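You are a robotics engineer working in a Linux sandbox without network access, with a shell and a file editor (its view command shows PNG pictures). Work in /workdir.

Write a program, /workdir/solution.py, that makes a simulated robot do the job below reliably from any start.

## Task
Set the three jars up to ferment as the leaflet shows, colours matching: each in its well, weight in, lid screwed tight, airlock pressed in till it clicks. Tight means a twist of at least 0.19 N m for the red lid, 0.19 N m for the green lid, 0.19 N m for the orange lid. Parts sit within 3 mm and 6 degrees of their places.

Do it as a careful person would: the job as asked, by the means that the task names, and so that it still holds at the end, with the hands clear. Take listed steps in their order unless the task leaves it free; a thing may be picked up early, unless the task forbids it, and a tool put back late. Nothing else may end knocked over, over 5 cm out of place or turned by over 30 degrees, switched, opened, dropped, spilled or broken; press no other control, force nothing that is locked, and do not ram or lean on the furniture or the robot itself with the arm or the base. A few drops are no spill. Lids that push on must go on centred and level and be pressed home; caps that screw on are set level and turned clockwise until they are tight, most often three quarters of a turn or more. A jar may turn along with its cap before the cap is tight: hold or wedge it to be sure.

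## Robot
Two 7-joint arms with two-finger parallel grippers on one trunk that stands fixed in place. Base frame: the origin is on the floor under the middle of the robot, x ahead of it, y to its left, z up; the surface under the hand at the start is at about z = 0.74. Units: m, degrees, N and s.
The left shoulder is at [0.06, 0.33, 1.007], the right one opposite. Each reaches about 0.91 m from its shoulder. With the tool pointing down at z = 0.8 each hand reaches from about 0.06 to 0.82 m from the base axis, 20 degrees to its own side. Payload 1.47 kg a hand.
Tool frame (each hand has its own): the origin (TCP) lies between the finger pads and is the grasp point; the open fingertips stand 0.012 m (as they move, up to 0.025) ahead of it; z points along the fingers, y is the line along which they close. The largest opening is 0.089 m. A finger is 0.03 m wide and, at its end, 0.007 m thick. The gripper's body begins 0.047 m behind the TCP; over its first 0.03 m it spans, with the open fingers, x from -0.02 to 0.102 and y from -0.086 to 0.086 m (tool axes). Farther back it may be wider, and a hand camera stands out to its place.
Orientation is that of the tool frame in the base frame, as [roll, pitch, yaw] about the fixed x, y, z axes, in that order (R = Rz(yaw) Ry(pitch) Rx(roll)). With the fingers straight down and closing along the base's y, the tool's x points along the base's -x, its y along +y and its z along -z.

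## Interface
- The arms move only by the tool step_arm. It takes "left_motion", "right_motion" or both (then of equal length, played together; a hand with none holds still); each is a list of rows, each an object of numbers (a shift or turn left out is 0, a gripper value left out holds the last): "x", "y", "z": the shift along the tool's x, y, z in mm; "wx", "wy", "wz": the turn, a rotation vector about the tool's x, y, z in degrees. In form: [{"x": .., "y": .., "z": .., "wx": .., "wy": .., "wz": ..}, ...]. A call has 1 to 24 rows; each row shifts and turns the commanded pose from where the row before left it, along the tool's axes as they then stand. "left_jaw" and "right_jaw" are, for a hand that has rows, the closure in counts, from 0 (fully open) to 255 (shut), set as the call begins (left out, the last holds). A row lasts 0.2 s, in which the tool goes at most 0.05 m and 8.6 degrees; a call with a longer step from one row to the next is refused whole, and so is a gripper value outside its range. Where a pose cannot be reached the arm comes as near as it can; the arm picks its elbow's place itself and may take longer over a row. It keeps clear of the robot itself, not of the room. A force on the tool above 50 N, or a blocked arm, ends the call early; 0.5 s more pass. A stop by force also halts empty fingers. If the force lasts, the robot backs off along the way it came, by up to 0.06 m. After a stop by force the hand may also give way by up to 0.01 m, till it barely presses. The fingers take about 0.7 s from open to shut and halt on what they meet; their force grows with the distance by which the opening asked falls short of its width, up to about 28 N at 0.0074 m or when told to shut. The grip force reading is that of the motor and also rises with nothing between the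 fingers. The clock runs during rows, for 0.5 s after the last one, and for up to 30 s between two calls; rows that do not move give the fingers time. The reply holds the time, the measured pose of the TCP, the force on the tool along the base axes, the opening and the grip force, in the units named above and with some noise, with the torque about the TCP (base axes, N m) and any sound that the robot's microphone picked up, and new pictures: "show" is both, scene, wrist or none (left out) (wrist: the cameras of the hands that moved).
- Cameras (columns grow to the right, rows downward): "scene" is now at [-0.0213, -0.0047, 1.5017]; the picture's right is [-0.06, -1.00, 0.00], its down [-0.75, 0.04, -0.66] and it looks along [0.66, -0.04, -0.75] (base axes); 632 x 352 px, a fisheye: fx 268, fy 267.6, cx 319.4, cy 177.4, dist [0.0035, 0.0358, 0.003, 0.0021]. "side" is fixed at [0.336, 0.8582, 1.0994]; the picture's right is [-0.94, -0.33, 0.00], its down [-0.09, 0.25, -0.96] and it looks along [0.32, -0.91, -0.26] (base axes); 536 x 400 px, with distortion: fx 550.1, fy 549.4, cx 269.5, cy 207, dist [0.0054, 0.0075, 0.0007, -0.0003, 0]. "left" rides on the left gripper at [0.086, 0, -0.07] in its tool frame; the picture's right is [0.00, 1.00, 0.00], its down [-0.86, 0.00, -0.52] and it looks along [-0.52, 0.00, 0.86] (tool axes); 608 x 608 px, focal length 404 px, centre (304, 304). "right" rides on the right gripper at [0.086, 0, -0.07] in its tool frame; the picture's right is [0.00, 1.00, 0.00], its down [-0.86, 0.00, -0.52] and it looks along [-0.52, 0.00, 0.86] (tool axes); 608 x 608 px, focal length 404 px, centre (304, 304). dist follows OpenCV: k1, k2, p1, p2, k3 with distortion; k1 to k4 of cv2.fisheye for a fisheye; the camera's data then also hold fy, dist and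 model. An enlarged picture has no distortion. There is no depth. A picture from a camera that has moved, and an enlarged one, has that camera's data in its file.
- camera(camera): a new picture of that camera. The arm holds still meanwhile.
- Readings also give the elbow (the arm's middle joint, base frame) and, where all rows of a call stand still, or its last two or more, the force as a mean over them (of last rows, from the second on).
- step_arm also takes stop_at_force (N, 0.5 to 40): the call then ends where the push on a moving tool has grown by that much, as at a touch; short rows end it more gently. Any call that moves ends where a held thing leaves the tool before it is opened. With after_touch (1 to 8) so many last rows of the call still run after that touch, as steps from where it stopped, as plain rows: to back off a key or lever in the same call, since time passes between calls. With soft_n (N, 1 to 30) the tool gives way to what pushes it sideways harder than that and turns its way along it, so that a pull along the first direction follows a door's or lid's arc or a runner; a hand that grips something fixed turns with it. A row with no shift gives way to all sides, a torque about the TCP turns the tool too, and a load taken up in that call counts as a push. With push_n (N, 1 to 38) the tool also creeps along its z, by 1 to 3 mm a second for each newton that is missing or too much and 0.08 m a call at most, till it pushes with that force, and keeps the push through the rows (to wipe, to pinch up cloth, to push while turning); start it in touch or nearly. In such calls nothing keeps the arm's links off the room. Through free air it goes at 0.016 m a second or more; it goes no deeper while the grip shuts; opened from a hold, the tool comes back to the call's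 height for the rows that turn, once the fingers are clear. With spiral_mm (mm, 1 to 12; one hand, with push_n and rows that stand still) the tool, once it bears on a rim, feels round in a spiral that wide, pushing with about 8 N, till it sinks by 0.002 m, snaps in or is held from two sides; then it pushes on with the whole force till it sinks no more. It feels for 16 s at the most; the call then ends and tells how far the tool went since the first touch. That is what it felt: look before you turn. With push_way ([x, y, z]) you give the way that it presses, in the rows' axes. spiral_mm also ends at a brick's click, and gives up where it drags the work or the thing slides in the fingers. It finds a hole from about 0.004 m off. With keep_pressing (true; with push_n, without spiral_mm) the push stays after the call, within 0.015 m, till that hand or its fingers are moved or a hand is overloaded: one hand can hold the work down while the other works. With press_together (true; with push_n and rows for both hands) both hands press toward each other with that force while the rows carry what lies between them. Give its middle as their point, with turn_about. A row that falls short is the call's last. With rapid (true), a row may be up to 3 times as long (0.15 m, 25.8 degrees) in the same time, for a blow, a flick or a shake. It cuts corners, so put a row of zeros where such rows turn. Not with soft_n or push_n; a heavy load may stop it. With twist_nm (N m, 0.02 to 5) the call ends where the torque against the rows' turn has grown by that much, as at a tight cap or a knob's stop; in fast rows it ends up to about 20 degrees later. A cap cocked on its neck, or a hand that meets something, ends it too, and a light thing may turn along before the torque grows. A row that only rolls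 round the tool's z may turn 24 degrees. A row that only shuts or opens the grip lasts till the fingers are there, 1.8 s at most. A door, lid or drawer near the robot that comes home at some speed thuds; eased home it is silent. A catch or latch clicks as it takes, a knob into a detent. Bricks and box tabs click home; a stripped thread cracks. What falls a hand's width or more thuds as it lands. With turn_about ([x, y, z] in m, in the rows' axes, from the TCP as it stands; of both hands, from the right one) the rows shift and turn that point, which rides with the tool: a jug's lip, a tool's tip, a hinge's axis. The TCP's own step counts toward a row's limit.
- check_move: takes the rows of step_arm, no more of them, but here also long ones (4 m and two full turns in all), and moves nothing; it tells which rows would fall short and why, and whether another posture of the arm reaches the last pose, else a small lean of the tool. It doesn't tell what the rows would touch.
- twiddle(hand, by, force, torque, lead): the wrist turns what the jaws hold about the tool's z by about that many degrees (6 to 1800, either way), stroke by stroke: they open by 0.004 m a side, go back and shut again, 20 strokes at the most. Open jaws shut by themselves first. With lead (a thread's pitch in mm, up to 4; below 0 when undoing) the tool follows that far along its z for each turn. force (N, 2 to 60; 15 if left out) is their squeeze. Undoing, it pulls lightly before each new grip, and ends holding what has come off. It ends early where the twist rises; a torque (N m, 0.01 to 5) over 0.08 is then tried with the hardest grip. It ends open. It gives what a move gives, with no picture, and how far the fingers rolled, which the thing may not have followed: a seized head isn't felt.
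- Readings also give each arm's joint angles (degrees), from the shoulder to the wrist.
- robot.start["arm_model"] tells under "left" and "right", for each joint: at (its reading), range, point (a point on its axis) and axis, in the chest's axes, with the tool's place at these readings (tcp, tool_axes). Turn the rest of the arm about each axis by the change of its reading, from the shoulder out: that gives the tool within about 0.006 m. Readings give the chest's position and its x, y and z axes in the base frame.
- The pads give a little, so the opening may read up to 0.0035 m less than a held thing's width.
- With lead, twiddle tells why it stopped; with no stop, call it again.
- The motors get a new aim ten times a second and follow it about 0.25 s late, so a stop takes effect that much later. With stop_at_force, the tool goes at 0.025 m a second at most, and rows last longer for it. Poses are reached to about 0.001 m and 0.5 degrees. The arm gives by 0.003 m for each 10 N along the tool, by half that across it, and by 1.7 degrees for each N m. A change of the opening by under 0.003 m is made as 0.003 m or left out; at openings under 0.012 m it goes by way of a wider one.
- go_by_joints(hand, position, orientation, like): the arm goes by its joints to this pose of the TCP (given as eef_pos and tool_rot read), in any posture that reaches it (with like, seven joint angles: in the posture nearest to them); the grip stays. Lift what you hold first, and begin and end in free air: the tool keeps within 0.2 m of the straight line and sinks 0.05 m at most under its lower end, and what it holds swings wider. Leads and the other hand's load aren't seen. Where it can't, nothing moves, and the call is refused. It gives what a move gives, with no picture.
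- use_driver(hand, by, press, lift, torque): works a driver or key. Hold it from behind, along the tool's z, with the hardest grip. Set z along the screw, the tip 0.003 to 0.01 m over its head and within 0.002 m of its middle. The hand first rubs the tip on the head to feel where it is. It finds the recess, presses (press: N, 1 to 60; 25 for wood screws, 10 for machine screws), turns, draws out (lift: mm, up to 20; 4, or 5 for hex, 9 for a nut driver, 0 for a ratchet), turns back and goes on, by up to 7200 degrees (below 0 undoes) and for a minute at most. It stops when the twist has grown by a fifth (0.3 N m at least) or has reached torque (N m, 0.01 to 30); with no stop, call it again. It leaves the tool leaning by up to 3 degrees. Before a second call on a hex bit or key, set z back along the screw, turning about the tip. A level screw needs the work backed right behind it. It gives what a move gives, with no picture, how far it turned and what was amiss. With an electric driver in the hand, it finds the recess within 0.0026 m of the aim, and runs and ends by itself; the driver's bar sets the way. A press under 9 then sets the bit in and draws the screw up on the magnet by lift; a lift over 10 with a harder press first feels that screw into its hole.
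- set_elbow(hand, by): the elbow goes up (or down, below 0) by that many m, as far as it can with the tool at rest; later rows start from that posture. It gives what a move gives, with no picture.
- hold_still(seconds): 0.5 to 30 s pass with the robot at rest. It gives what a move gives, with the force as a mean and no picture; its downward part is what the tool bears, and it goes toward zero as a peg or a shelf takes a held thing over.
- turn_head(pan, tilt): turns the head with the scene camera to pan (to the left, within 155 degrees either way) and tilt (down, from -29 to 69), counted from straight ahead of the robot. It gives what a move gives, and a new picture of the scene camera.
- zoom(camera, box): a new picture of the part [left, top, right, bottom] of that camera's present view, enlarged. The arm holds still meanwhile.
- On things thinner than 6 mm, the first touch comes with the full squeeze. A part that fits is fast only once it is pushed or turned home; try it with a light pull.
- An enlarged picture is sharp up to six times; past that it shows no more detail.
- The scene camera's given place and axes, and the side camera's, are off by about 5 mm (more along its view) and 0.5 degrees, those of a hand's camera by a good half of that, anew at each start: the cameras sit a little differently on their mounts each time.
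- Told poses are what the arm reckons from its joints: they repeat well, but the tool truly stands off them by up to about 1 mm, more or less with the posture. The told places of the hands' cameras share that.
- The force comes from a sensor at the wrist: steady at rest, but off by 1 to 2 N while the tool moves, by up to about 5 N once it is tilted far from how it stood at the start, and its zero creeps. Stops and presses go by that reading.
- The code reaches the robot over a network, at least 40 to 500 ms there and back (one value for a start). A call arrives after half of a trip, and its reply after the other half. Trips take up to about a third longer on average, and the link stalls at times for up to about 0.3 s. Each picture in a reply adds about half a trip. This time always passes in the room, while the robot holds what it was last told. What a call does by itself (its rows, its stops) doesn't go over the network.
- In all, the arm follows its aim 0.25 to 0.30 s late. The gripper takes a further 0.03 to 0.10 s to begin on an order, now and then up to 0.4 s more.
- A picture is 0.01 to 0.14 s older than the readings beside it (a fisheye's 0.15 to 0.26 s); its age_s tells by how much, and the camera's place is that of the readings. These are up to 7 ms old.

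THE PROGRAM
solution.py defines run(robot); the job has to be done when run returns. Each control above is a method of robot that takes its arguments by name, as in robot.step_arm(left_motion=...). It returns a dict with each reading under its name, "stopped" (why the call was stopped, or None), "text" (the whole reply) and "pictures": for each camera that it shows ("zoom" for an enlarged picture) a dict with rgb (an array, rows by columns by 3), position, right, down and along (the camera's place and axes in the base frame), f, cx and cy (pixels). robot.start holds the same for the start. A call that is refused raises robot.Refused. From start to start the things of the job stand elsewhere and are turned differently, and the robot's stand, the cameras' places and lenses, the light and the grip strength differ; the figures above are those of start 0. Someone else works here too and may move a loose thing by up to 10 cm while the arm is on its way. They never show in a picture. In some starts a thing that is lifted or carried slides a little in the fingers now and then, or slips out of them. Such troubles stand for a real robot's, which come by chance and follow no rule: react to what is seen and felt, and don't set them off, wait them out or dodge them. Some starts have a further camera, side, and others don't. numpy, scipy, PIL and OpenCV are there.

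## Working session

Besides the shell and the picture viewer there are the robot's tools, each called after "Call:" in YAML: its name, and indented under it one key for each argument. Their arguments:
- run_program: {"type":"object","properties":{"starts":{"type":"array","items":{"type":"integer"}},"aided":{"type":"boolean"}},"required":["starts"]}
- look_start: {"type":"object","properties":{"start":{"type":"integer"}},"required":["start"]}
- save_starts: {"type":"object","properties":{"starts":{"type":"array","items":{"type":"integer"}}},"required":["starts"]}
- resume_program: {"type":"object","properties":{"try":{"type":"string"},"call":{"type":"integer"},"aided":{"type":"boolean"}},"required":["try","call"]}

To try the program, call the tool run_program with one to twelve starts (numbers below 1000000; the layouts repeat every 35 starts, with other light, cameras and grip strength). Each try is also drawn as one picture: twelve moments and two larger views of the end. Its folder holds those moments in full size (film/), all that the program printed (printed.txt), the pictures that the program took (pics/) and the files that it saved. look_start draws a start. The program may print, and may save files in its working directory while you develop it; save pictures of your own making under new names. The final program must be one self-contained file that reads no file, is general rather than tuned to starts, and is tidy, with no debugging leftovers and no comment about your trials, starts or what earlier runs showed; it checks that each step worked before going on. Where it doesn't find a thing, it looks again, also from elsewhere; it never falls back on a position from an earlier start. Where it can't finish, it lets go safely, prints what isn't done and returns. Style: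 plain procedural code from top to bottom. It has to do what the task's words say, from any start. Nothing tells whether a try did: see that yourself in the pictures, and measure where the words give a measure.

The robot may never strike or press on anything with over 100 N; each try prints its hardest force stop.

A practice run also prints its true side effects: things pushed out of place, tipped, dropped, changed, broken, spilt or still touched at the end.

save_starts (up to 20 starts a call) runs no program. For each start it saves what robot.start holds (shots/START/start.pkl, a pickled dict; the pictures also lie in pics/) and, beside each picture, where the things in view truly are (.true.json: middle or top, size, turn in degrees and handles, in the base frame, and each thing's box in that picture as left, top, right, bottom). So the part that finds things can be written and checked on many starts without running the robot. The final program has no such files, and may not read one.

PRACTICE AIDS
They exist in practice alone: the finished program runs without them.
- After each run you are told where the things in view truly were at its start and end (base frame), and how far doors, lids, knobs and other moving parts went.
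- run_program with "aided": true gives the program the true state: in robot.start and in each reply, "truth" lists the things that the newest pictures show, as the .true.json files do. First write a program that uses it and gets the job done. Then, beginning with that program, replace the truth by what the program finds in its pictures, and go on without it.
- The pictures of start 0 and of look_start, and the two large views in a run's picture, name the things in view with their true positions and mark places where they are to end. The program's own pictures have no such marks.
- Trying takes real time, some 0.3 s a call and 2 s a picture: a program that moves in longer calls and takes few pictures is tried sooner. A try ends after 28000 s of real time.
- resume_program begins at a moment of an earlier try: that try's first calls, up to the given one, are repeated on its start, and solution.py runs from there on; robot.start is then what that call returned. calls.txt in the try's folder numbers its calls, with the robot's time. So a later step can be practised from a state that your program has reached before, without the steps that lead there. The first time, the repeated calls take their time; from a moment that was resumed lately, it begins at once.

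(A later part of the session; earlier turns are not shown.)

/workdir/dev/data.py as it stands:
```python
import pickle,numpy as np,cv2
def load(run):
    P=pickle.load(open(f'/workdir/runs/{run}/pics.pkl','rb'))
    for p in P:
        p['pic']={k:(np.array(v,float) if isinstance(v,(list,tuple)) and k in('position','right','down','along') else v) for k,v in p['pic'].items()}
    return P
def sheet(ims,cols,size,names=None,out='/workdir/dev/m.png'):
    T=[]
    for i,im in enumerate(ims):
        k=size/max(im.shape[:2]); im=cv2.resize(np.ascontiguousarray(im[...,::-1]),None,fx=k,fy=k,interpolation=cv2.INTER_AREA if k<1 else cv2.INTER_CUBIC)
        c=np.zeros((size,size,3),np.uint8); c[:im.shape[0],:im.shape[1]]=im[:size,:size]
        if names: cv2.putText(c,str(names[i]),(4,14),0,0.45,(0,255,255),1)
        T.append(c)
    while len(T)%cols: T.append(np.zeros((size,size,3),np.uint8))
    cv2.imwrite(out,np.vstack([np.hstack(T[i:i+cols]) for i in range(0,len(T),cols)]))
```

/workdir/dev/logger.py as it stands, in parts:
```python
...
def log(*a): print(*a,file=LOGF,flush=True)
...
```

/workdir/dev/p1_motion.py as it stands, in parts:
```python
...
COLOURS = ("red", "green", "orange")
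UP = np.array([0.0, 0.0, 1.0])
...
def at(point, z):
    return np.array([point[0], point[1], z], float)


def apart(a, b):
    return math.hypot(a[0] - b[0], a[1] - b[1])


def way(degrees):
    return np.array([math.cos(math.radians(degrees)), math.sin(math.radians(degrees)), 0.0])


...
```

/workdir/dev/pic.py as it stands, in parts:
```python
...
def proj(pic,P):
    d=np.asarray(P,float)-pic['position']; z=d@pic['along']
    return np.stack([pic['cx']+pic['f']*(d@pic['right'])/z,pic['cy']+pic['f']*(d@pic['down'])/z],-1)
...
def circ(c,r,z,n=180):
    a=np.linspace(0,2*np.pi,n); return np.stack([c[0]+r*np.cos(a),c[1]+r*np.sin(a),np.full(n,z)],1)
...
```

```bash
cd /workdir; cat >> dev/data.py <<'E'
JN={'red':'beet jar','green':'bean jar','orange':'carrot jar'}
def tool(pic):
    y=pic['right']; z=0.8572*pic['along']-0.515*pic['down']; x=np.cross(y,z); R=np.stack([x,y,z],1)
    return pic['position']-R@np.array([0.086,0,-0.07]),R
RUNS=['009_start0','009_start3','009_start6','009_start9','010_start0','010_start6','010_start13','011_start0','011_start6','011_start16']
def tr(p,name,near=None):
    c=[t for t in p['truth'] if t['name']==name]
    if not c: return None
    if near is not None: c.sort(key=lambda t:np.hypot(*(np.array(t['centre'])-near)[:2]))
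    return c[0]
E
cat > dev/col2.py <<'E'
import sys; sys.path.insert(0,'/workdir/dev')
from data import *; from pic import *
import collections,pickle
S=collections.defaultdict(list)
def lc(rgb):
    L=np.log(rgb.astype(np.float32)+4); return np.stack([L[...,1],L[...,0]-L[...,1],L[...,1]-L[...,2]],-1)
def add(k,pic,t,pts,tab):
    uv=proj(pic,pts); ok=(uv>5).all(1)&(uv<np.array(pic['rgb'].shape[1::-1])-5).all(1)
    if ok.mean()<0.9: return
    v=t[uv[ok,1].astype(int),uv[ok,0].astype(int)]; m=np.median(v,0); S[k].append(np.r_[m,m-tab])
for r in ['009_start0','009_start3','009_start9','010_start13','011_start0','011_start6','011_start16']:
    P=load(r); tabs={}
    for p in P:
        pic=p['pic']; t=cv2.GaussianBlur(lc(pic['rgb']),(0,0),1); w=p['tag'].split()
        blue=(t[...,1]<-0.08)&(t[...,2]<-0.08)&(t[...,0]>3.8)
        tab=np.median(t[blue],0); S['table '+p['hand']].append(np.r_[tab,tab-tabs.setdefault(p['hand'],tab)])
        sc='S ' if p['hand']=='scene' else ''
        if w[0] in('spin','headL','headR'):
            b=tr(p,'jar board')
            if b:
              a=np.radians(b['yaw']); d=np.array([np.cos(a),np.sin(a),0])
              for k,c in enumerate(JN): add(sc+'ring '+c,pic,t,circ(b['centre']+d*0.105*(k-1),0.040,0.768,40),tab)
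              add(sc+'wood',pic,t,circ(b['centre']+d*0.0525+np.cross(d,[0,0,1])*0.035,0.008,0.768,20),tab)
        for c in JN:
            if p['tag'] in('lid '+c,'lid held '+c,'headR'):
                o=tr(p,c+' lid')
                if o:
                    add(sc+('held ' if 'held' in w else '')+'lid '+c,pic,t,circ(o['centre'],0.021,o['foot_top_z'][1]-0.004,40),tab)
                    add(sc+'grommet',pic,t,circ(o['centre'],0.0088,o['foot_top_z'][1],40),tab)
            if p['tag'] in('airlock '+c,'airlock held '+c,'headR'):
                o=tr(p,c+' airlock')
                if o: add(sc+('held ' if 'held' in w else '')+'cap '+c,pic,t,circ(o['centre'],0.008,o['foot_top_z'][1],40),tab)
            if p['tag'] in('jar '+c,'headL'):
                o=tr(p,JN[c])
                if o: add(sc+'veg '+c,pic,t,circ(o['centre'],0.013,o['foot_top_z'][0]+0.07,40),tab)
        if p['tag'] in('weight','headL') or 'weight set' in p['tag']:
            o=tr(p,'glass weight',tool(pic)[0] if not sc else None)
            if o: add(sc+('jar ' if 'set' in w else '')+'weight',pic,t,circ(o['centre'],0.014,o['foot_top_z'][0]+0.01,40),tab)
        if p['tag']=='headR':
            o=tr(p,'airlock stand')
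            if o: add(sc+'stand',pic,t,circ(o['centre'],0.02,0.768,40),tab)
for k in sorted(S):
    v=np.array(S[k]); print(f'{k:18s}{len(v):4d}',' | '.join(f'{a:.2f} {b:.2f}' for a,b in zip(np.percentile(v,3,0),np.percentile(v,97,0))))
E
python3 dev/col2.py
```

```text
S cap green          7 4.73 4.98 | -0.64 -0.43 | 0.40 0.57 | -0.10 0.08 | -0.42 -0.30 | 0.53 0.74
S cap orange         7 4.74 4.94 | 0.53 0.59 | 0.78 0.94 | -0.06 0.08 | 0.69 0.76 | 0.91 1.14
S cap red            7 4.03 4.20 | 0.94 1.10 | -0.15 -0.05 | -0.89 -0.66 | 1.07 1.31 | 0.02 0.07
S grommet           21 3.64 4.82 | -0.60 1.06 | -0.12 0.83 | -1.27 -0.07 | -0.37 1.24 | 0.07 1.02
S lid green          7 4.75 5.03 | -0.63 -0.50 | 0.51 0.57 | 0.01 0.08 | -0.41 -0.35 | 0.65 0.71
S lid orange         7 4.74 5.00 | 0.50 0.60 | 0.78 0.89 | -0.01 0.06 | 0.67 0.76 | 0.94 1.09
S lid red            7 3.99 4.22 | 1.01 1.09 | -0.15 -0.05 | -0.86 -0.69 | 1.18 1.30 | 0.03 0.07
S ring green        14 4.63 4.91 | -0.29 0.32 | 0.49 0.57 | -0.11 0.04 | -0.12 0.55 | 0.67 0.69
S ring orange        7 4.66 4.91 | 0.39 0.53 | 0.54 0.71 | -0.12 -0.03 | 0.62 0.69 | 0.73 0.87
S ring red          14 4.07 4.66 | 0.43 1.00 | 0.05 0.49 | -0.75 -0.17 | 0.66 1.13 | 0.21 0.66
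S stand              1 5.03 5.03 | 0.22 0.22 | 0.35 0.35 | 0.08 0.08 | 0.38 0.38 | 0.52 0.52
S veg green          7 4.35 4.56 | -0.24 -0.09 | 0.24 0.42 | -0.41 -0.25 | -0.01 0.05 | 0.40 0.57
S veg orange         7 4.21 4.52 | 0.53 0.60 | 0.33 0.42 | -0.50 -0.32 | 0.72 0.78 | 0.49 0.60
S veg red            7 3.85 4.02 | 0.25 0.55 | -0.10 0.07 | -1.02 -0.77 | 0.40 0.77 | 0.09 0.20
S weight             7 5.00 5.20 | -0.25 -0.14 | -0.04 0.04 | 0.21 0.38 | -0.02 -0.00 | 0.15 0.16
S wood              14 4.59 4.89 | 0.32 0.41 | 0.41 0.48 | -0.13 0.01 | 0.53 0.57 | 0.58 0.61
cap green            2 4.42 4.72 | -0.51 -0.46 | 0.55 0.57 | -0.28 -0.02 | -0.35 -0.35 | 0.66 0.69
cap orange           2 4.30 4.62 | 0.57 0.66 | 0.85 0.88 | -0.29 -0.04 | 0.73 0.77 | 0.98 0.99
cap red              2 3.60 3.99 | 0.99 1.09 | -0.05 -0.02 | -1.03 -0.72 | 1.16 1.20 | 0.08 0.08
grommet             20 2.81 4.34 | -0.06 0.40 | 0.01 0.21 | -1.94 -0.47 | 0.09 0.48 | 0.11 0.30
held cap green       2 3.67 3.98 | -0.58 -0.58 | 0.61 0.74 | -1.01 -0.70 | -0.46 -0.42 | 0.71 0.88
held cap orange      2 3.55 3.86 | 0.57 0.64 | 1.15 1.16 | -1.21 -0.80 | 0.74 0.76 | 1.25 1.30
held cap red         2 2.63 3.12 | 1.03 1.36 | -0.05 -0.01 | -2.05 -1.50 | 1.21 1.48 | 0.09 0.10
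held lid green       3 4.15 4.43 | -0.49 -0.43 | 0.49 0.61 | -0.67 -0.31 | -0.35 -0.27 | 0.59 0.72
held lid orange      5 3.96 4.43 | 0.53 0.68 | 0.71 1.01 | -0.76 -0.35 | 0.69 0.77 | 0.81 1.10
held lid red         2 3.44 3.85 | 0.93 1.04 | -0.05 -0.01 | -1.30 -0.88 | 1.10 1.16 | 0.09 0.09
jar weight          13 3.90 5.28 | -0.26 -0.10 | -0.07 0.10 | -0.73 0.46 | -0.09 0.07 | 0.16 0.20
lid green            3 4.55 4.93 | -0.49 -0.40 | 0.51 0.55 | -0.15 -0.02 | -0.34 -0.25 | 0.60 0.67
lid orange           5 4.54 4.77 | 0.54 0.65 | 0.76 0.85 | -0.29 -0.04 | 0.70 0.75 | 0.86 0.99
lid red              2 3.97 4.00 | 0.92 0.99 | -0.05 -0.02 | -0.78 -0.73 | 1.04 1.16 | 0.08 0.09
ring green          35 4.50 4.93 | -0.60 0.13 | 0.43 0.58 | -0.13 0.11 | -0.34 0.28 | 0.60 0.69
ring orange         42 4.47 4.94 | 0.41 0.65 | 0.57 0.85 | -0.16 0.11 | 0.58 0.74 | 0.67 0.99
ring red            36 3.97 4.51 | 0.43 1.05 | -0.13 0.40 | -0.70 -0.25 | 0.60 1.19 | 0.09 0.53
table left         144 4.46 4.88 | -0.27 -0.12 | -0.23 -0.09 | -0.31 0.09 | -0.01 0.01 | -0.01 0.01
table right        166 4.49 5.02 | -0.17 -0.08 | -0.14 -0.09 | -0.30 0.09 | -0.01 0.01 | -0.01 0.00
table scene         25 4.62 5.00 | -0.23 -0.13 | -0.20 -0.11 | -0.16 0.03 | -0.01 0.00 | -0.01 0.00
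veg green            7 3.98 4.64 | -0.29 -0.01 | 0.16 0.61 | -0.75 -0.07 | -0.03 0.11 | 0.29 0.84
veg orange           7 3.74 4.25 | 0.55 0.78 | 0.33 0.91 | -0.75 -0.37 | 0.71 0.92 | 0.44 1.05
veg red              7 3.00 3.84 | 0.15 0.33 | -0.10 0.06 | -1.58 -0.68 | 0.28 0.52 | 0.12 0.16
weight              14 4.83 5.23 | -0.28 -0.09 | -0.11 0.08 | 0.13 0.40 | -0.05 0.02 | 0.11 0.17
wood                56 4.42 4.88 | 0.23 0.44 | 0.28 0.48 | -0.18 0.04 | 0.46 0.54 | 0.45 0.58
```

```bash
cd /workdir; cat > dev/v0.py <<'E'
import sys; sys.path.insert(0,'/workdir/dev')
exec(open('/workdir/dev/p1_motion.py').read())
from data import *

def project(picture, points):
    ray = points - picture["position"]
    flat = np.stack([ray @ picture["right"], ray @ picture["down"]], -1) / (ray @ picture["along"])[..., None]
    return flat * picture["f"] + [picture["cx"], picture["cy"]]

def sample(image, pixels):
    grid = (pixels - 0.5).astype(np.float32)
    return cv2.remap(image, grid, None, cv2.INTER_LINEAR, borderMode=cv2.BORDER_REPLICATE)

def in_view(picture, pixels, margin=3):
    return ((pixels > margin) & (pixels < np.array(picture["rgb"].shape[1::-1]) - margin)).all(-1)

def ramp(values, low, high):
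    return np.clip((values - low) / (high - low), 0.0, 1.0)

def develop(picture):
    picture["smooth"] = cv2.GaussianBlur(picture["rgb"].astype(np.float32), (0, 0), 0.8)
    r, g, b = np.moveaxis(np.log(picture["smooth"] + 4), -1, 0)
    tone = np.dstack([g, r - g, g - b])
    table = (tone[..., 0] > 3.8) & (tone[..., 1] < -0.03) & (tone[..., 2] < -0.04)
    light, warm, yellow = np.moveaxis(tone - np.median(tone[table], 0), -1, 0)
    picture["shows"] = {
        "red": ramp(warm - yellow, 0.35, 0.75),
        "green": ramp(yellow - 1.5 * warm, 0.4, 0.8),
        "orange": ramp(np.minimum(1.2 * warm, yellow), 0.62, 0.8),
        "red jar": ramp(warm - yellow, 0.05, 0.25),
        "green jar": ramp(np.minimum(yellow - 1.5 * warm, yellow - 0.1), 0.1, 0.3),
        "orange jar": ramp(np.minimum(warm, 1.6 * yellow), 0.35, 0.65),
        "glass": ramp(yellow - warm, 0.05, 0.11) * ramp(yellow, 0.38, 0.26) * ramp(light, -0.15, 0.05),
        "dark": ramp(light, -0.3, -0.8) * ramp(warm, 0.8, 0.55) * ramp(yellow, 0.55, 0.35),
    }
    picture['tone']=(light,warm,yellow)
    return picture

def circle(foot, axis, radius, height, count=72):
    across = np.cross(axis, [0.6, 0.8, 0.01]); across /= np.linalg.norm(across)
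    angles = np.arange(count)[:, None] * 2 * np.pi / count
    outward = np.cos(angles) * across + np.sin(angles) * np.cross(axis, across)
    return foot + height * axis + radius * outward, outward

def find_edges(picture, foot, axis, rim, reach):
    radius, height, inside, facing = rim
    points, outward = circle(foot, axis, radius, height)
    pixels = project(picture, points)
    normals = (np.roll(pixels, 1, 0) - np.roll(pixels, -1, 0)) @ [[0, -1], [1, 0]]
    normals /= np.linalg.norm(normals, axis=1, keepdims=True)
    normals *= np.sign(((project(picture, points + 0.001 * outward) - pixels) * normals).sum(1))[:, None]
    steps = np.arange(-reach - 1.5, reach + 1.6, 0.5)
    lines = pixels[:, None] + steps[:, None] * normals[:, None]
    colours = sample(picture["smooth"], lines)
    change = np.linalg.norm(colours[:, 4:] - colours[:, :-4], axis=2) / (colours.mean((1, 2))[:, None] + 20)
    own = sample(picture["shows"][inside], lines[:, 2:-2] - 2.5 * normals[:, None])
    best = 1 + (change * (0.15 + own))[:, 1:-1].argmax(1)
    rows=np.arange(len(best))
    for _ in range(2):
        best=np.clip(best+(change[rows,best+1]>change[rows,best])-1*(change[rows,best-1]>change[rows,best]),1,change.shape[1]-2)
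    before, peak, after = (change[rows, best + k] for k in (-1, 0, 1))
    fine = 0.5 * (before - after) / np.minimum(before + after - 2 * peak, -1e-6)
    found = pixels + (steps[best + 2] + 0.5 * np.clip(fine, -1, 1))[:, None] * normals
    sight = picture["position"] - points
    visible = in_view(picture, pixels, reach + 2) & (facing * (outward * sight).sum(1) >= 0)
    clear = visible & (peak > 0.08) & (peak >= np.maximum(before, after)) & (own[rows, best] > 0.25)
    return found, normals, visible, clear

def fit(picture, foot, axis, rims, free, reaches=(6,3,2)):
    """free: list of 3-vectors for shifts; 'r' free radius"""
    free=np.array(free); p=np.zeros(len(free))
    for reach in reaches:
        found, normals, visible, clear = map(np.concatenate, zip(*(find_edges(picture, foot + p@free, axis, rim, reach) for rim in rims)))
        base=np.concatenate([circle(foot, axis, *rim[:2])[0] for rim in rims])
        if clear.sum()<10: return foot,0,9
        def misses(p): return ((project(picture, base + p@free) - found) * normals).sum(1)[clear]
        p = least_squares(misses, p, loss="cauchy", f_scale=reach/6, x_scale=0.001).x
    m=misses(p); inl=np.abs(m)<0.7
    picture['_dbg']=(found[clear],inl)
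    return foot+p@free, inl.sum()/visible.sum(), m[inl].std()

def likeness(picture, places, inside, inner, outer):
    def mean(circles):
        offsets=np.concatenate([circle(np.zeros(3),UP,r,h,12)[0] for r,h in circles])
        px=project(picture,places[:,None]+offsets)
        return (sample(picture['shows'][inside],px)*in_view(picture,px,0)).mean(1)
    return mean(inner)-mean(outer)
def grid(c,half,step):
    g=np.arange(-half,half+1e-9,step); return c+np.stack([*np.meshgrid(g,g),0*np.add.outer(g,g)],-1).reshape(-1,3)
XYZ=np.eye(3); XY=XYZ[:2]
def corrected(pic,m):
    A=np.stack([pic['right'],pic['down'],pic['along']],1); B=A@Rotation.from_rotvec(m[3:6]).as_matrix()
    return dict(pic,position=pic['position']+A@m[:3],right=B[:,0],down=B[:,1],along=B[:,2],f=pic['f']*(1+(m[6] if len(m)>6 else 0)))
def calibrate(P,hand,verbose=False,ff=False):
    obs=[]
    for p in P:
        if p['tag']!='spin' or p['hand']!=hand: continue
        pic=develop(p['pic']); b=tr(P[0],'jar board')
        for k,c in enumerate(COLOURS):
            g=at(np.array(b['centre'])+way(b['yaw'])*0.105*(k-1),0.768)
            if not in_view(pic,project(pic,circle(g,UP,0.0435,0)[0])).mean()>0.7: continue
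            G=grid(g,0.012,0.001); s=likeness(pic,G,c,[(0.040,0)],[(0.032,0),(0.048,0)])
            f,sup,sd=fit(pic,G[s.argmax()],UP,[(0.0435,0,c,0)],XYZ)
            if verbose: print('  ',c,round(s.max(),2),((f-g)*1000).round(1),round(sup,2),round(sd,2))
            if sup>0.55: obs.append((pic,k,project(pic,f),np.linalg.norm(f-pic['position'])))
    def res(v):
        m=np.r_[v[:6],v[9:]]; return np.concatenate([project(corrected(pic,m),at(v[6:8],0.768)+way(v[8])*0.105*(k-1))-uv for pic,k,uv,d in obs])
    s=least_squares(res,np.r_[np.zeros(6),b['centre'][:2],b['yaw'],[0]*ff],x_scale=[.001]*3+[.005]*3+[.001,.001,1]+[.01]*ff,loss='soft_l1',f_scale=0.5)
    v=s.x; m=np.r_[v[:6],v[9:]]
    sc=np.mean([np.linalg.norm(at(v[6:8],0.768)+way(v[8])*0.105*(k-1)-corrected(pic,m)['position'])/d for pic,k,uv,d in obs])
    sd=np.sqrt(np.diag(np.linalg.inv(s.jac.T@s.jac)))*0.3
    return m,dict(n=len(obs),rms=s.fun.std(),board=(v[6:8]-b['centre'][:2])*1000,yaw=v[8]-b['yaw'],r=0.0435*sc,sd=sd)
if __name__=='__main__':
    for r in RUNS:
        P=load(r)
        for h in('right','left'):
            m,i=calibrate(P,h,verbose=r==RUNS[0] and h=='right')
            print(r,h[0],(m[:3]*1000).round(1),np.degrees(m[3:6]).round(2),'n',i['n'],'rms %.2f'%i['rms'],i['board'].round(1),'%.1f'%i['yaw'],'r %.5f'%i['r'])
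    print(i['sd'][:3]*1000,np.degrees(i['sd'][3:6]))
E
python3 dev/v0.py
```

```text
   green 1.0 [-0.2  1.7 -1.2] 1.0 0.11
   orange 0.8 [-0.6  0.1 -0.3] 1.0 0.09
   red 1.0 [ 0.9  3.5 -2.2] 1.0 0.11
   green 1.0 [ 0.7  2.  -2.1] 1.0 0.11
   orange 0.87 [-0.   0.1 -0.1] 1.0 0.1
   green 0.92 [-0.2 -0.5 -1.2] 1.0 0.09
   orange 0.91 [-0.6 -1.8 -0.2] 1.0 0.11
   red 1.0 [ 2.   1.7 -1.4] 1.0 0.1
   green 1.0 [ 2.2  0.2 -2.5] 1.0 0.11
   orange 0.87 [ 1.3 -1.1 -1.3] 1.0 0.15
009_start0 r [-1.7 -3.2  2.2] [-0.37  0.28 -0.11] n 10 rms 0.13 [-0.6  0.3] 0.1 r 0.04285
009_start0 l [0.5 0.  5.7] [ 0.13 -0.08  0.46] n 10 rms 0.14 [-0.6 -1.3] -0.3 r 0.04289
009_start3 r [ 3.1 -2.9  2.4] [-0.08 -0.14 -0.16] n 10 rms 0.07 [0.2 0.6] 0.1 r 0.04288
009_start3 l [2.5 2.7 2.4] [0.05 0.43 0.66] n 10 rms 0.16 [0.2 0.7] -0.2 r 0.04297
009_start6 r [ 1.3  0.  -3.5] [-0.11 -0.14 -0.34] n 10 rms 0.09 [-0.4  0.7] 0.4 r 0.04287
009_start6 l [-0.2 -2.3 -4.6] [-0.12 -0.24  0.48] n 10 rms 0.07 [-0.   0.6] 0.1 r 0.04286
009_start9 r [-3.1  1.  -1. ] [-0.06  0.46 -0.25] n 10 rms 0.13 [-0.3 -0.3] 0.1 r 0.04292
009_start9 l [ 0.4 -0.6  7.4] [0.33 0.16 0.32] n 10 rms 0.11 [-1.  -0.1] -0.5 r 0.04294
010_start0 r [-1.3 -3.2  2.2] [-0.34  0.21 -0.19] n 10 rms 0.15 [-0.4  0.3] 0.1 r 0.04285
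010_start0 l [-0.1 -0.8  5.7] [-0.02  0.05  0.3 ] n 10 rms 0.22 [-0.6 -1. ] -0.1 r 0.04285
010_start6 r [ 0.8  0.3 -3.8] [-0.04 -0.04 -0.33] n 10 rms 0.10 [-0.3  0.6] 0.5 r 0.04290
010_start6 l [-0.3 -1.3 -4.7] [ 0.05 -0.26  0.48] n 10 rms 0.14 [-0.1  0.6] 0.0 r 0.04291
010_start13 r [-0.5 -0.2  2.5] [-0.31 -0.03  0.18] n 10 rms 0.09 [-0.9  0.3] -0.1 r 0.04286
010_start13 l [-1.1 -0.2 -1.9] [-0.2   0.12 -0.18] n 10 rms 0.12 [ 1.8 -0.9] -0.3 r 0.04286
011_start0 r [-0.8 -2.2  2. ] [-0.16  0.15 -0.29] n 10 rms 0.12 [-0.4  0.5] 0.2 r 0.04291
011_start0 l [-0.9  0.1  5.6] [0.14 0.29 0.15] n 10 rms 0.13 [-0.4 -0.6] 0.1 r 0.04292
011_start6 r [ 0.8  0.1 -3.8] [-0.05 -0.01 -0.39] n 10 rms 0.16 [-0.2  0.8] 0.5 r 0.04292
011_start6 l [-0.5 -1.2 -4.7] [ 0.09 -0.28  0.73] n 10 rms 0.14 [-0.3  0.3] -0.2 r 0.04292
011_start16 r [-2.5 -3.7  5. ] [ 0.08  0.04 -0.35] n 10 rms 0.09 [-0.4 -0.3] 0.7 r 0.04294
011_start16 l [ 1.2 -0.8  3.2] [ 0.11 -0.04  0.13] n 10 rms 0.16 [-0.4 -1.3] 0.3 r 0.04282
[0.69788671 0.78087752 0.26521513] [0.15050029 0.12102587 0.11366623]
```

```bash
cd /workdir; cat > dev/dims.py <<'E'
from v0 import *
import pickle,os,collections
CAL={}
if os.path.exists('/workdir/dev/cal.pkl'): CAL=pickle.load(open('/workdir/dev/cal.pkl','rb'))
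def calibrated(r):
    P=load(r)
    for h in('left','right'):
        if (r,h) not in CAL: CAL[r,h]=calibrate(P,h)[0]; pickle.dump(CAL,open('/workdir/dev/cal.pkl','wb'))
    for p in P:
        if p['hand']!='scene': p['tool']=tool(p['pic']); p['pic']=corrected({k:v for k,v in p['pic'].items() if k not in('shows','smooth','tone')},CAL[r,p['hand']])
    return P
if __name__=='__main__':
  S=collections.defaultdict(list)
  def one(key,pic,foot,rims):
    f,sup,sd=fit(pic,foot,UP,rims,XYZ,(5,3,2))
    if sup<0.4: S[key].append([np.nan]*5); return
    c=f+rims[0][1]*UP; z=foot[2]+rims[0][1]; k=(z-pic['position'][2])/(c[2]-pic['position'][2]); c2=pic['position']+(c-pic['position'])*k
    v=(foot-pic['position'])[:2]; tan=np.linalg.norm(v)/(pic['position'][2]-z); v/=np.linalg.norm(v)
    S[key].append([rims[0][0]*k*1000,(c2-foot)[:2]@v*1000,tan,sup,sd])
  for r in RUNS:
    for p in calibrated(r):
        w=p['tag'].split(); c=w[-1]
        if p['hand']=='scene' or 'held' in w or 'over' in w: continue
        pic=develop(dict(p['pic']))
        if w[0]=='lid' and (len(w)==2 or w[1] in('low','set')):
            o=tr(p,c+' lid'); f=at(o['centre'],o['foot_top_z'][0]); k=' '.join(w[:-1])
            one(k+' top',pic,f,[(0.030,0.016,c,0)]); one(k+' grom',pic,f,[(0.0105,0.020,'dark',-1)]); one(k+' sil',pic,f,[(0.030,0.016,c,-1),(0.030,0.0,c,1)])
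        if w[0]=='weight' and (len(w)==1 or w[1] in('low','set')):
            o=tr(p,'glass weight',p['tool'][0]); f=at(o['centre'],o['foot_top_z'][0]); k=' '.join(w[:2])
            one(k+' top',pic,f,[(0.021,0.010,'glass',-1)]); one(k+' sil',pic,f,[(0.021,0.010,'glass',-1),(0.021,0.0,'glass',1)])
        if w[0]=='airlock' and (len(w)==2 or w[1] in('low','set')):
            o=tr(p,c+' airlock'); f=at(o['centre'],o['foot_top_z'][0]); k=' '.join(w[:-1])
            one(k+' top',pic,f,[(0.0165,0.083,c,0)])
  for k,v in S.items():
    v=np.array(v); print(f'{k:18s}{len(v):3d} fail{np.isnan(v[:,0]).sum():2d}',' | '.join(f'{a:.2f}±{b:.2f}' for a,b in zip(np.nanmean(v,0),np.nanstd(v,0))))
E
cd dev; python3 dims.py
```

```text
weight top         20 fail 1 19.88±0.12 | -0.33±0.76 | 0.56±0.04 | 0.94±0.04 | 0.31±0.05
weight sil         20 fail 1 19.82±0.37 | -0.26±0.65 | 0.56±0.04 | 0.59±0.09 | 0.31±0.03
weight low top     20 fail 0 20.28±0.26 | -0.73±0.86 | 0.81±0.10 | 0.85±0.14 | 0.28±0.05
weight low sil     20 fail 0 20.10±0.09 | -0.51±0.71 | 0.81±0.10 | 0.60±0.07 | 0.31±0.04
weight set top     19 fail 0 20.17±0.18 | -0.44±0.71 | 0.58±0.10 | 0.88±0.14 | 0.26±0.04
weight set sil     19 fail 2 19.95±0.41 | -0.15±0.47 | 0.55±0.04 | 0.55±0.06 | 0.27±0.03
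lid top            13 fail 0 30.22±0.05 | -0.00±0.61 | 0.60±0.12 | 0.99±0.01 | 0.16±0.02
lid grom           13 fail 0 10.40±0.03 | -0.01±0.61 | 0.62±0.12 | 1.00±0.00 | 0.10±0.02
lid sil            13 fail 0 30.19±0.05 | 0.06±0.61 | 0.60±0.12 | 0.77±0.15 | 0.16±0.04
lid low top        13 fail 0 30.16±0.07 | -0.03±0.67 | 0.97±0.22 | 0.88±0.17 | 0.19±0.04
lid low grom       13 fail 0 10.42±0.03 | -0.04±0.67 | 1.02±0.24 | 1.00±0.00 | 0.11±0.02
lid low sil        13 fail 1 30.11±0.07 | 0.04±0.71 | 0.96±0.23 | 0.81±0.17 | 0.19±0.04
lid set top         8 fail 0 30.17±0.09 | 0.27±0.44 | 0.56±0.13 | 0.91±0.05 | 0.17±0.03
lid set grom        8 fail 0 10.39±0.02 | 0.29±0.38 | 0.58±0.14 | 1.00±0.00 | 0.10±0.02
lid set sil         8 fail 0 30.16±0.10 | 0.27±0.41 | 0.56±0.13 | 0.89±0.08 | 0.17±0.03
airlock top         6 fail 0 16.41±0.07 | -0.99±0.36 | 0.38±0.01 | 0.68±0.03 | 0.24±0.02
airlock low top     6 fail 1 16.19±0.02 | -1.19±0.23 | 0.68±0.03 | 0.77±0.10 | 0.22±0.03
airlock set top     6 fail 0 16.52±0.23 | -1.02±0.45 | 0.40±0.01 | 0.66±0.06 | 0.25±0.08
```

```bash
cd /workdir/dev; python3 -c "
from dims import *
P=calibrated('011_start6'); ims=[];N=[]
def crop(i,name,dz,size,gain=1.6):
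    p=P[i]; t=tr(p,name,p['tool'][0]); u,v=project(p['pic'],np.array(t['centre'])+[0,0,dz]); im=cv2.getRectSubPix(p['pic']['rgb'],(size,size),(float(u),float(v)))
    ims.append(cv2.convertScaleAbs(im,alpha=gain)); N.append(f'{i} '+p['tag'])
crop(58,'red airlock',0.03,240); crop(59,'red airlock',0.03,240); crop(70,'red airlock',0.0,240); crop(24,'glass weight',0,200); crop(25,'glass weight',0,200); crop(23,'glass weight',0,120)
sheet(ims,3,560,N)"
```

```text
(no output)
```

View /workdir/dev/m.png

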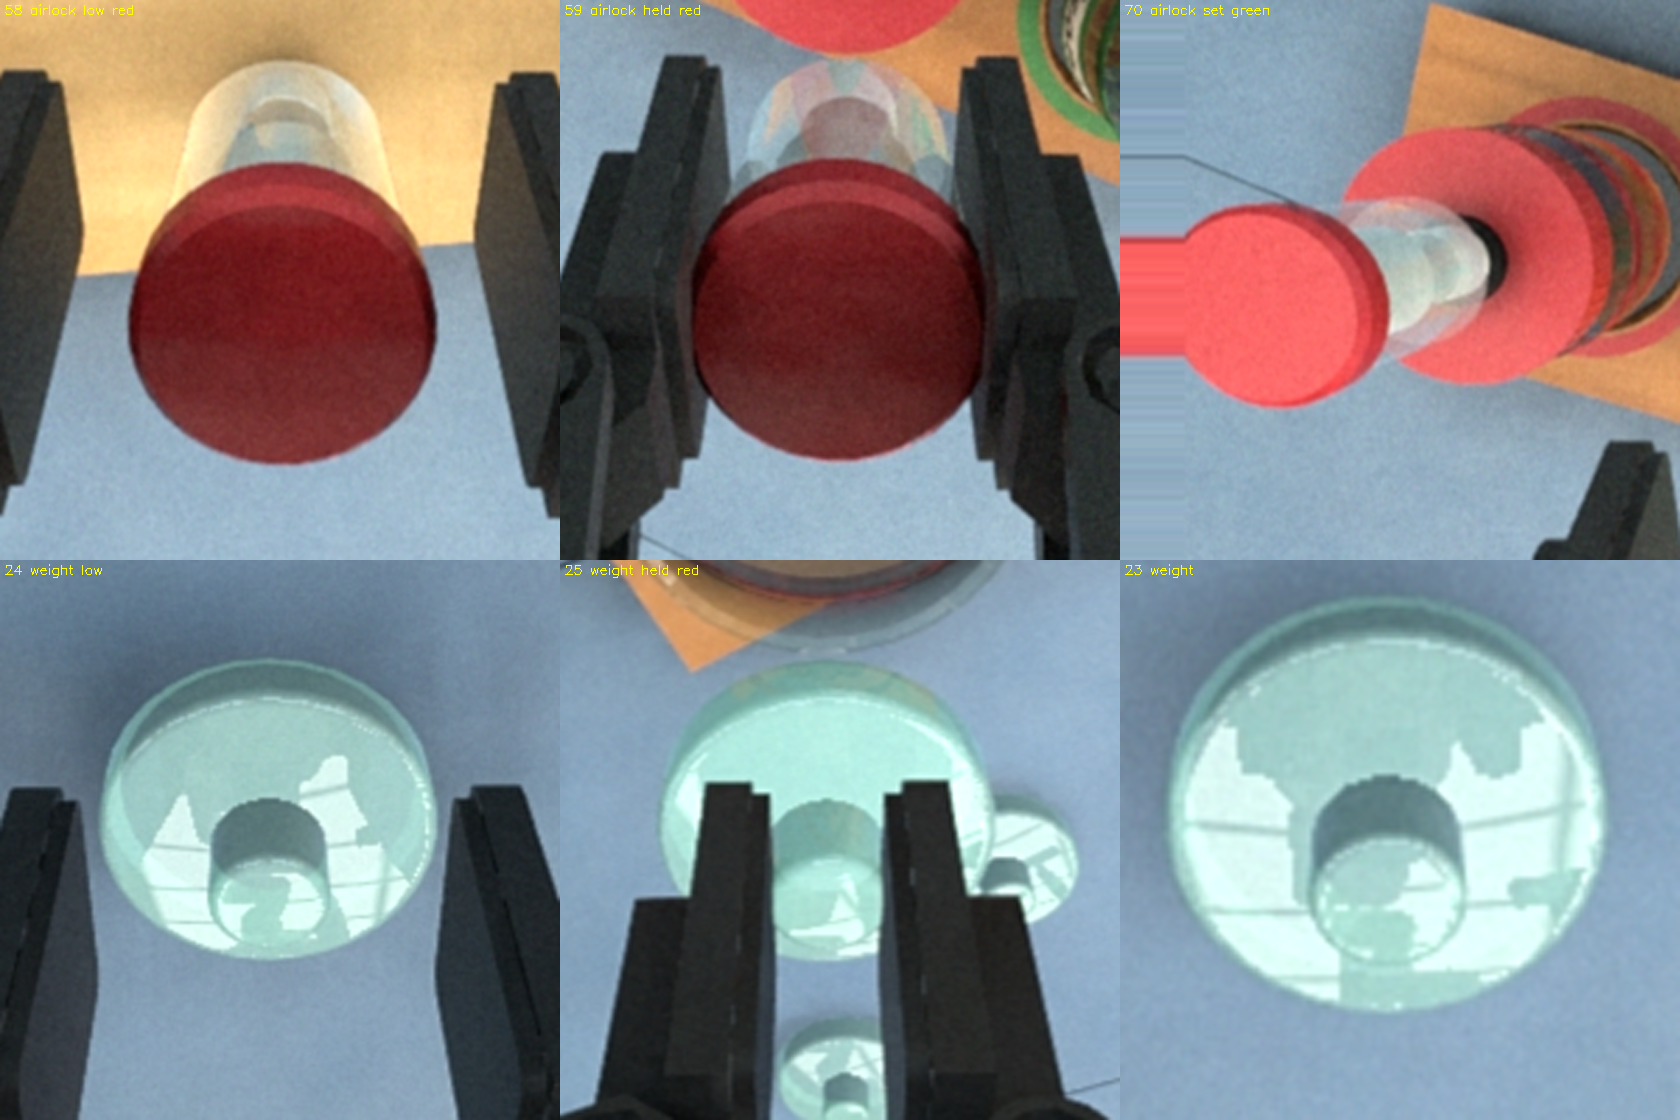

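```bash
cd /workdir/dev; cat > v1.py <<'E'
from dims import *
def outline(picture, foot, axis, profile, count=90):
    """Points evenly round the silhouette of a convex turned part, and their outward normals in the picture."""
    points = np.concatenate([circle(foot, axis, radius, height)[0] for radius, height in profile])
    hull = cv2.convexHull(project(picture, points).astype(np.float32), returnPoints=False)[:, 0]
    loop = points[np.append(hull, hull[0])]
    run = np.append(0, np.cumsum(np.linalg.norm(np.diff(project(picture, loop), axis=0), axis=1)))
    points = np.stack([np.interp(np.arange(count) * run[-1] / count, run, c) for c in loop.T], 1)
    pixels = project(picture, points)
    normals = (np.roll(pixels, -1, 0) - np.roll(pixels, 1, 0)) @ [[0, -1], [1, 0]]
    return points, normals / np.linalg.norm(normals, axis=1, keepdims=True)

def find_edges(picture, foot, axis, part, reach):
    profile, look = part
    points, normals = outline(picture, foot, axis, profile)
    pixels = project(picture, points)
    steps = np.arange(-reach - 3, reach + 3.1, 0.5)
    lines = pixels[:, None] + steps[:, None] * normals[:, None]
    colours, own = sample(picture["smooth"], lines), sample(picture["shows"][look], lines)
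    change = np.linalg.norm(colours[:, 7:-3] - colours[:, 3:-7], axis=2) / (colours.mean((1, 2))[:, None] + 20)
    ends = own[:, :-10] - own[:, 10:]
    best = 1 + (change * (0.1 + np.maximum(ends,0)))[:, 1:-1].argmax(1)
    rows = np.arange(len(best))
    for _ in range(2):
        best = np.clip(best + np.argmax([change[rows, best + k] for k in (-1, 0, 1)], 0) - 1, 1, change.shape[1] - 2)
    before, peak, after = (change[rows, best + k] for k in (-1, 0, 1))
    fine = 0.5 * (before - after) / np.minimum(before + after - 2 * peak, -1e-6)
    found = pixels + (steps[best + 5] + 0.5 * np.clip(fine, -1, 1))[:, None] * normals
    visible = in_view(picture, pixels, reach + 2)
    clear = visible & (peak > 0.06) & (peak >= np.maximum(before, after)) & (ends[rows, best] > 0.15)
    return points[clear], normals[clear], found[clear], visible

def fit(picture, foot, axis, parts, shifts, turns=(), reaches=(6,3,2)):
    shifts=np.array(shifts); turns=np.reshape(turns,(-1,3))
    for reach in reaches:
        points, normals, found, visible = map(np.concatenate, zip(*(find_edges(picture, foot, axis, part, reach) for part in parts)))
        if len(points)<12: return foot,axis,0,9
        rates=np.concatenate([np.repeat(shifts[:,None],len(points),1),np.cross(turns[:,None],points-foot)*30])
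        def misses(p): return ((project(picture, points + np.tensordot(p,rates,1)) - found) * normals).sum(1)
        s = least_squares(misses, np.zeros(len(rates)), loss="cauchy", f_scale=reach/6, x_scale=0.001)
        foot=foot+s.x[:len(shifts)]@shifts; axis=Rotation.from_rotvec(s.x[len(shifts):]@turns*30).apply(axis)
    m=s.fun; inl=np.abs(m)<0.8
    picture['_dbg']=(found,inl,m)
    return foot,axis, inl.sum()/visible.sum(), m[inl].std()
def show(pic,size=260,gain=1.5):
    f,inl,m=pic['_dbg']; c=(f.min(0)+f.max(0))/2; k=2
    im=cv2.resize(cv2.convertScaleAbs(cv2.getRectSubPix(pic['rgb'],(size,size),tuple(map(float,c-0.5))),alpha=gain),None,fx=k,fy=k,interpolation=cv2.INTER_CUBIC)
    for (u,v),i in zip((f-c+size/2)*k,inl): cv2.circle(im,(int(u),int(v)),2,(255,255,0) if i else (255,0,255),-1)
    return im
E
cat > prof.py <<'E'
from v1 import *
from scipy.optimize import minimize
D=collections.defaultdict(list)
for r in ['009_start0','009_start9','010_start13','011_start0','011_start6']:
    for p in calibrated(r):
        w=p['tag'].split(); c=w[-1]
        if p['hand']=='scene' or 'held' in w or 'over' in w or w[0] not in('lid','weight','airlock'): continue
        if len(w)>1 and w[1] in('on','touch','in'): continue
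        pic=develop(dict(p['pic']))
        def keep(k): return dict(pic,shows={k:pic['shows'][k]},tone=None)
        if w[0]=='weight' and 'set' not in w: o=tr(p,'glass weight',p['tool'][0]); D['weight'].append((keep('glass'),at(o['centre'],0.74),'glass'))
        if w[0]=='lid' and 'set' not in w: o=tr(p,c+' lid'); D['lid'].append((keep(c),at(o['centre'],0.74),c)); D['grom'].append((keep('dark'),at(o['centre'],0.74),'dark'))
        if w[0]=='airlock' and 'set' not in w:
            for c in COLOURS:
                o=tr(p,c+' airlock')
                if o and o['foot_top_z'][0]<0.76 and in_view(pic,project(pic,at(o['centre'],0.83)),50): D['cap'].append((keep(c),at(o['centre'],0.752),c))
M={'cap':(lambda v:[(v[0],v[3]),(v[1],v[3]-0.002),(v[1],v[2])],[0.0145,0.0165,0.075,0.083]),
   'weight':(lambda v:[(v[0]-v[1],0),(v[0],v[1]),(v[0],v[2]-v[1]),(v[0]-v[1],v[2])],[0.021,0.0012,0.010]),
   'lid':(lambda v:[(v[0],0),(v[0],v[1])],[0.030,0.016]),'grom':(lambda v:[(v[0],0.016),(v[0],v[1])],[0.0104,0.020])}
for k,(prof,v0) in M.items():
    v=np.array(v0)
    for it in range(2):
        obs=[];T=[]
        for pic,f,c in D[k]:
            f2,_,sup,sd=fit(pic,f,UP,[(prof(v),c)],XY)
            if sup>0.4: obs.append((pic,f2,find_edges(pic,f2,UP,(prof(v),c),2))); T.append([sup,sd,(f2-f)[:2]@(f-pic['position'])[:2]/apart(f,pic['position'])*1000])
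        def res(v):
            R=[]
            for pic,f,(pts,n,found,_) in obs:
                P=project(pic,np.concatenate([circle(f,UP,r,h)[0] for r,h in prof(v)])); m=(P@n.T).max(0)-(found*n).sum(1)
                J=np.stack([((project(pic,pts+d*1e-3)-project(pic,pts))*n).sum(1) for d in XY],1); g=np.abs(m-np.median(m))<1.2
                R.append(m-J@np.linalg.lstsq(J[g],m[g],rcond=None)[0])
            return np.concatenate(R)
        print(k,len(obs),'/',len(D[k]),(v*1000).round(2),'sup,sd,along',np.mean(T,0).round(2),np.std(T,0).round(2))
        v=least_squares(res,v,loss='cauchy',f_scale=0.4,x_scale=0.001,diff_step=1e-3).x
    print('  ->',(v*1000).round(2))
E
python3 prof.py
```

```text
cap 16 / 16 [14.5 16.5 75.  83. ] sup,sd,along [0.91 0.19 0.05] [0.13 0.03 0.37]
cap 16 / 16 [14.5  16.51 75.28 83.24] sup,sd,along [ 0.91  0.19 -0.07] [0.13 0.03 0.36]
  -> [14.5  16.5  75.31 83.27]
weight 16 / 22 [21.   1.2 10. ] sup,sd,along [ 0.43  0.32 -0.12] [0.02 0.05 0.74]
weight 19 / 22 [20.57  1.51 10.49] sup,sd,along [0.69 0.34 0.03] [0.12 0.05 0.66]
  -> [20.12  2.73 13.45]
lid 20 / 24 [30. 16.] sup,sd,along [0.67 0.25 0.14] [0.16 0.04 0.7 ]
lid 20 / 24 [30.23 15.78] sup,sd,along [0.78 0.2  0.21] [0.13 0.03 0.73]
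  -> [30.24 15.77]
grom 20 / 24 [10.4 20. ] sup,sd,along [0.99 0.13 0.04] [0.03 0.01 0.73]
grom 20 / 24 [10.44 19.89] sup,sd,along [0.99 0.13 0.09] [0.04 0.02 0.73]
  -> [10.43 19.9 ]
```

```bash
cd /workdir/dev; cat > t1.py <<'E'
from v1 import *
W=[(0.0195,0),(0.0208,0.0013),(0.0208,0.0087),(0.0195,0.010)]
ims=[];N=[]
for r,idx in (('011_start6',(23,24,25,27)),('009_start9',(23,24,25,27))):
    P=calibrated(r)
    for i in idx:
        p=P[i]; pic=develop(dict(p['pic'])); o=tr(p,'glass weight',p['tool'][0]); f=at(o['centre'],o['foot_top_z'][0])
        f2,_,sup,sd=fit(pic,f,UP,[(W,'glass')],XYZ); ims.append(show(pic,170)); N.append(f"{p['tag']} {((f2-f)*1000).round(1)} {sup:.2f} {sd:.2f}")
        if i in(24,25):
            g=dict(pic,rgb=np.repeat(np.clip((pic['tone'][2]-pic['tone'][1])*600+30,0,255)[...,None],3,2).astype(np.uint8)); ims.append(show(g,170,1)); N.append('')
sheet(ims,6,330,N)
E
python3 t1.py
```

```text
(no output)
```

View /workdir/dev/m.png

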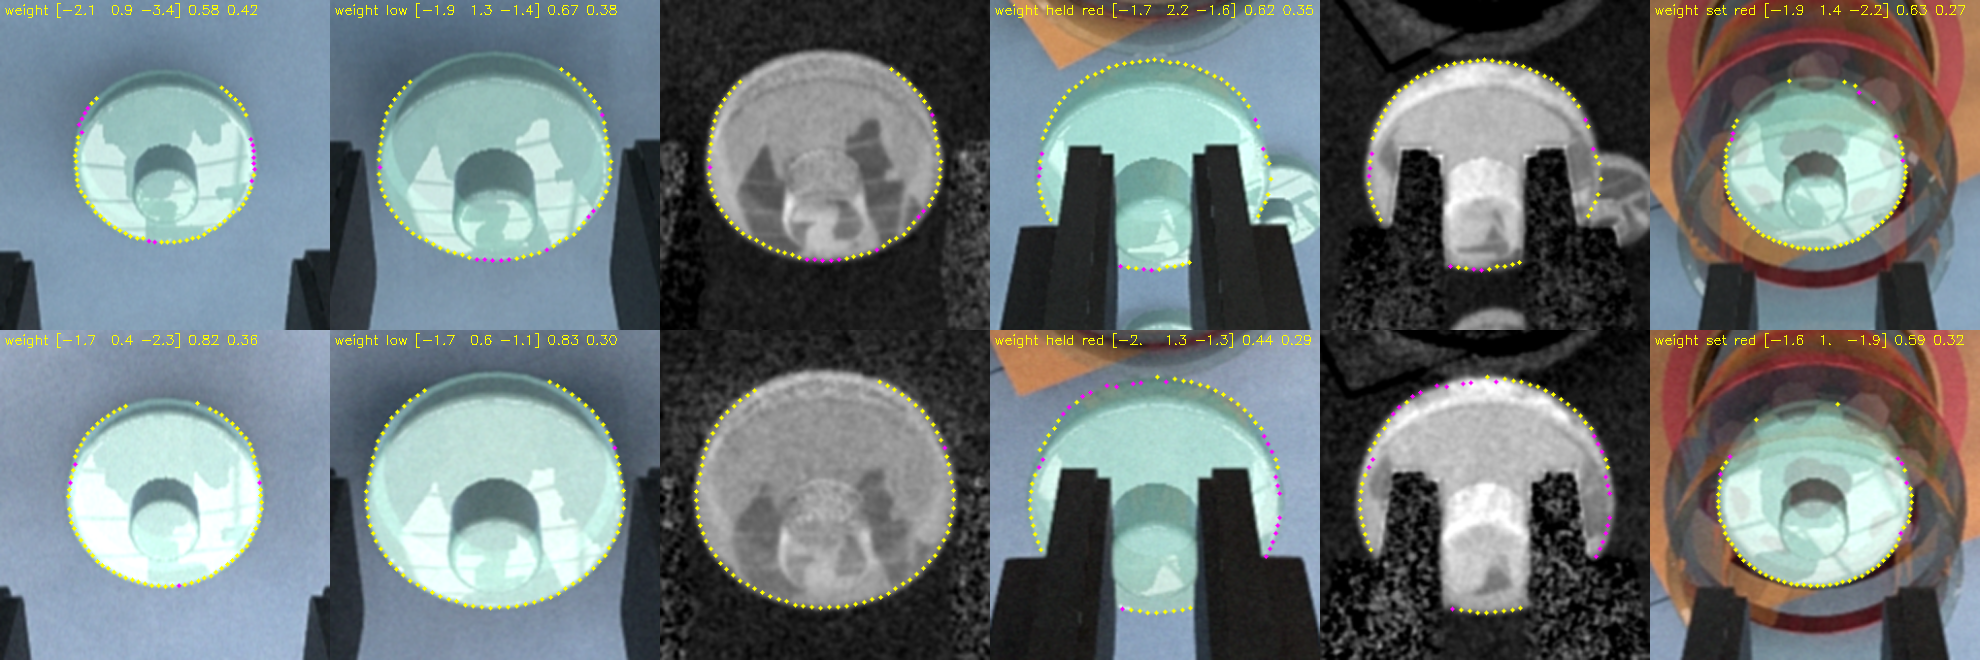

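```bash
cd /workdir/dev; python3 - <<'E'
s=open('v0.py').read()
s=s.replace("np.log(picture[\"smooth\"] + 4)","np.log(picture[\"smooth\"] + 6)")
s=s.replace('''ramp(yellow - warm, 0.05, 0.11) * ramp(yellow, 0.38, 0.26) * ramp(light, -0.15, 0.05)''','''ramp(yellow - warm, 0.04, 0.10) * ramp(yellow, 0.38, 0.28) * ramp(light, -0.65, -0.4)''')
s=s.replace("    picture['tone']=(light,warm,yellow)\n","    picture['tone']=(light,warm,yellow); picture['hue']=np.dstack([0.3*light,warm,yellow])\n")
open('v0.py','w').write(s)
s=open('v1.py').read()
s=s.replace('colours, own = sample(picture["smooth"], lines)','colours, own = sample(picture["hue"], lines)').replace(" / (colours.mean((1, 2))[:, None] + 20)","").replace("(peak > 0.06)","(peak > 0.04)")
open('v1.py','w').write(s)
s=open('prof.py').read()
s=s.replace("tone=None","tone=None,smooth=None")
open('prof.py','w').write(s)
E
python3 prof.py
```

```text
cap 14 / 16 [14.5 16.5 75.  83. ] sup,sd,along [0.66 0.24 0.15] [0.13 0.04 0.38]
cap 16 / 16 [14.44 16.24 74.84 83.14] sup,sd,along [0.87 0.25 0.09] [0.12 0.02 0.37]
  -> [14.44 16.27 74.48 82.84]
weight 20 / 22 [21.   1.2 10. ] sup,sd,along [0.53 0.26 0.45] [0.07 0.04 0.85]
weight 21 / 22 [20.67  1.33 10.17] sup,sd,along [0.96 0.26 0.08] [0.09 0.04 0.85]
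  -> [20.61  1.78 10.98]
lid 20 / 24 [30. 16.] sup,sd,along [0.69 0.24 0.08] [0.16 0.04 0.72]
lid 20 / 24 [30.3  15.36] sup,sd,along [0.76 0.25 0.41] [0.16 0.03 0.73]
  -> [30.3  15.33]
grom 10 / 24 [10.4 20. ] sup,sd,along [0.47 0.29 0.22] [0.04 0.03 0.73]
grom 20 / 24 [10.1  19.79] sup,sd,along [0.77 0.27 0.41] [0.17 0.04 0.81]
  -> [ 9.99 19.69]
```

```bash
cd /workdir/dev; python3 - <<'E'
s=open('v0.py').read()
s=s.replace("picture['hue']=np.dstack([0.3*light,warm,yellow])","picture['hue']=(picture['smooth']/np.median(picture['smooth'][table],0))@np.array([[0,1,0],[0.3,-1,1],[0,0,-1]],np.float32)")
open('v0.py','w').write(s)
s=open('v1.py').read()
s=s.replace("(peak > 0.04)","(peak > 0.025)")
open('v1.py','w').write(s)
E
python3 prof.py
```

```text
cap 16 / 16 [14.5 16.5 75.  83. ] sup,sd,along [0.88 0.21 0.08] [0.14 0.03 0.37]
cap 16 / 16 [14.5  16.49 74.93 83.07] sup,sd,along [0.89 0.21 0.07] [0.14 0.03 0.37]
  -> [14.5  16.49 74.95 83.09]
weight 16 / 22 [21.   1.2 10. ] sup,sd,along [0.44 0.25 0.5 ] [0.02 0.03 0.95]
weight 21 / 22 [20.54  1.12  9.94] sup,sd,along [0.95 0.28 0.11] [0.09 0.04 0.85]
  -> [20.45  1.65 10.92]
lid 19 / 24 [30. 16.] sup,sd,along [0.68 0.24 0.19] [0.17 0.04 0.75]
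lid 20 / 24 [30.27 15.69] sup,sd,along [0.77 0.2  0.3 ] [0.17 0.03 0.76]
  -> [30.27 15.7 ]
grom 20 / 24 [10.4 20. ] sup,sd,along [1.   0.13 0.06] [0.   0.02 0.73]
grom 20 / 24 [10.39 19.92] sup,sd,along [1.   0.12 0.08] [0.   0.02 0.73]
  -> [10.39 19.93]
```

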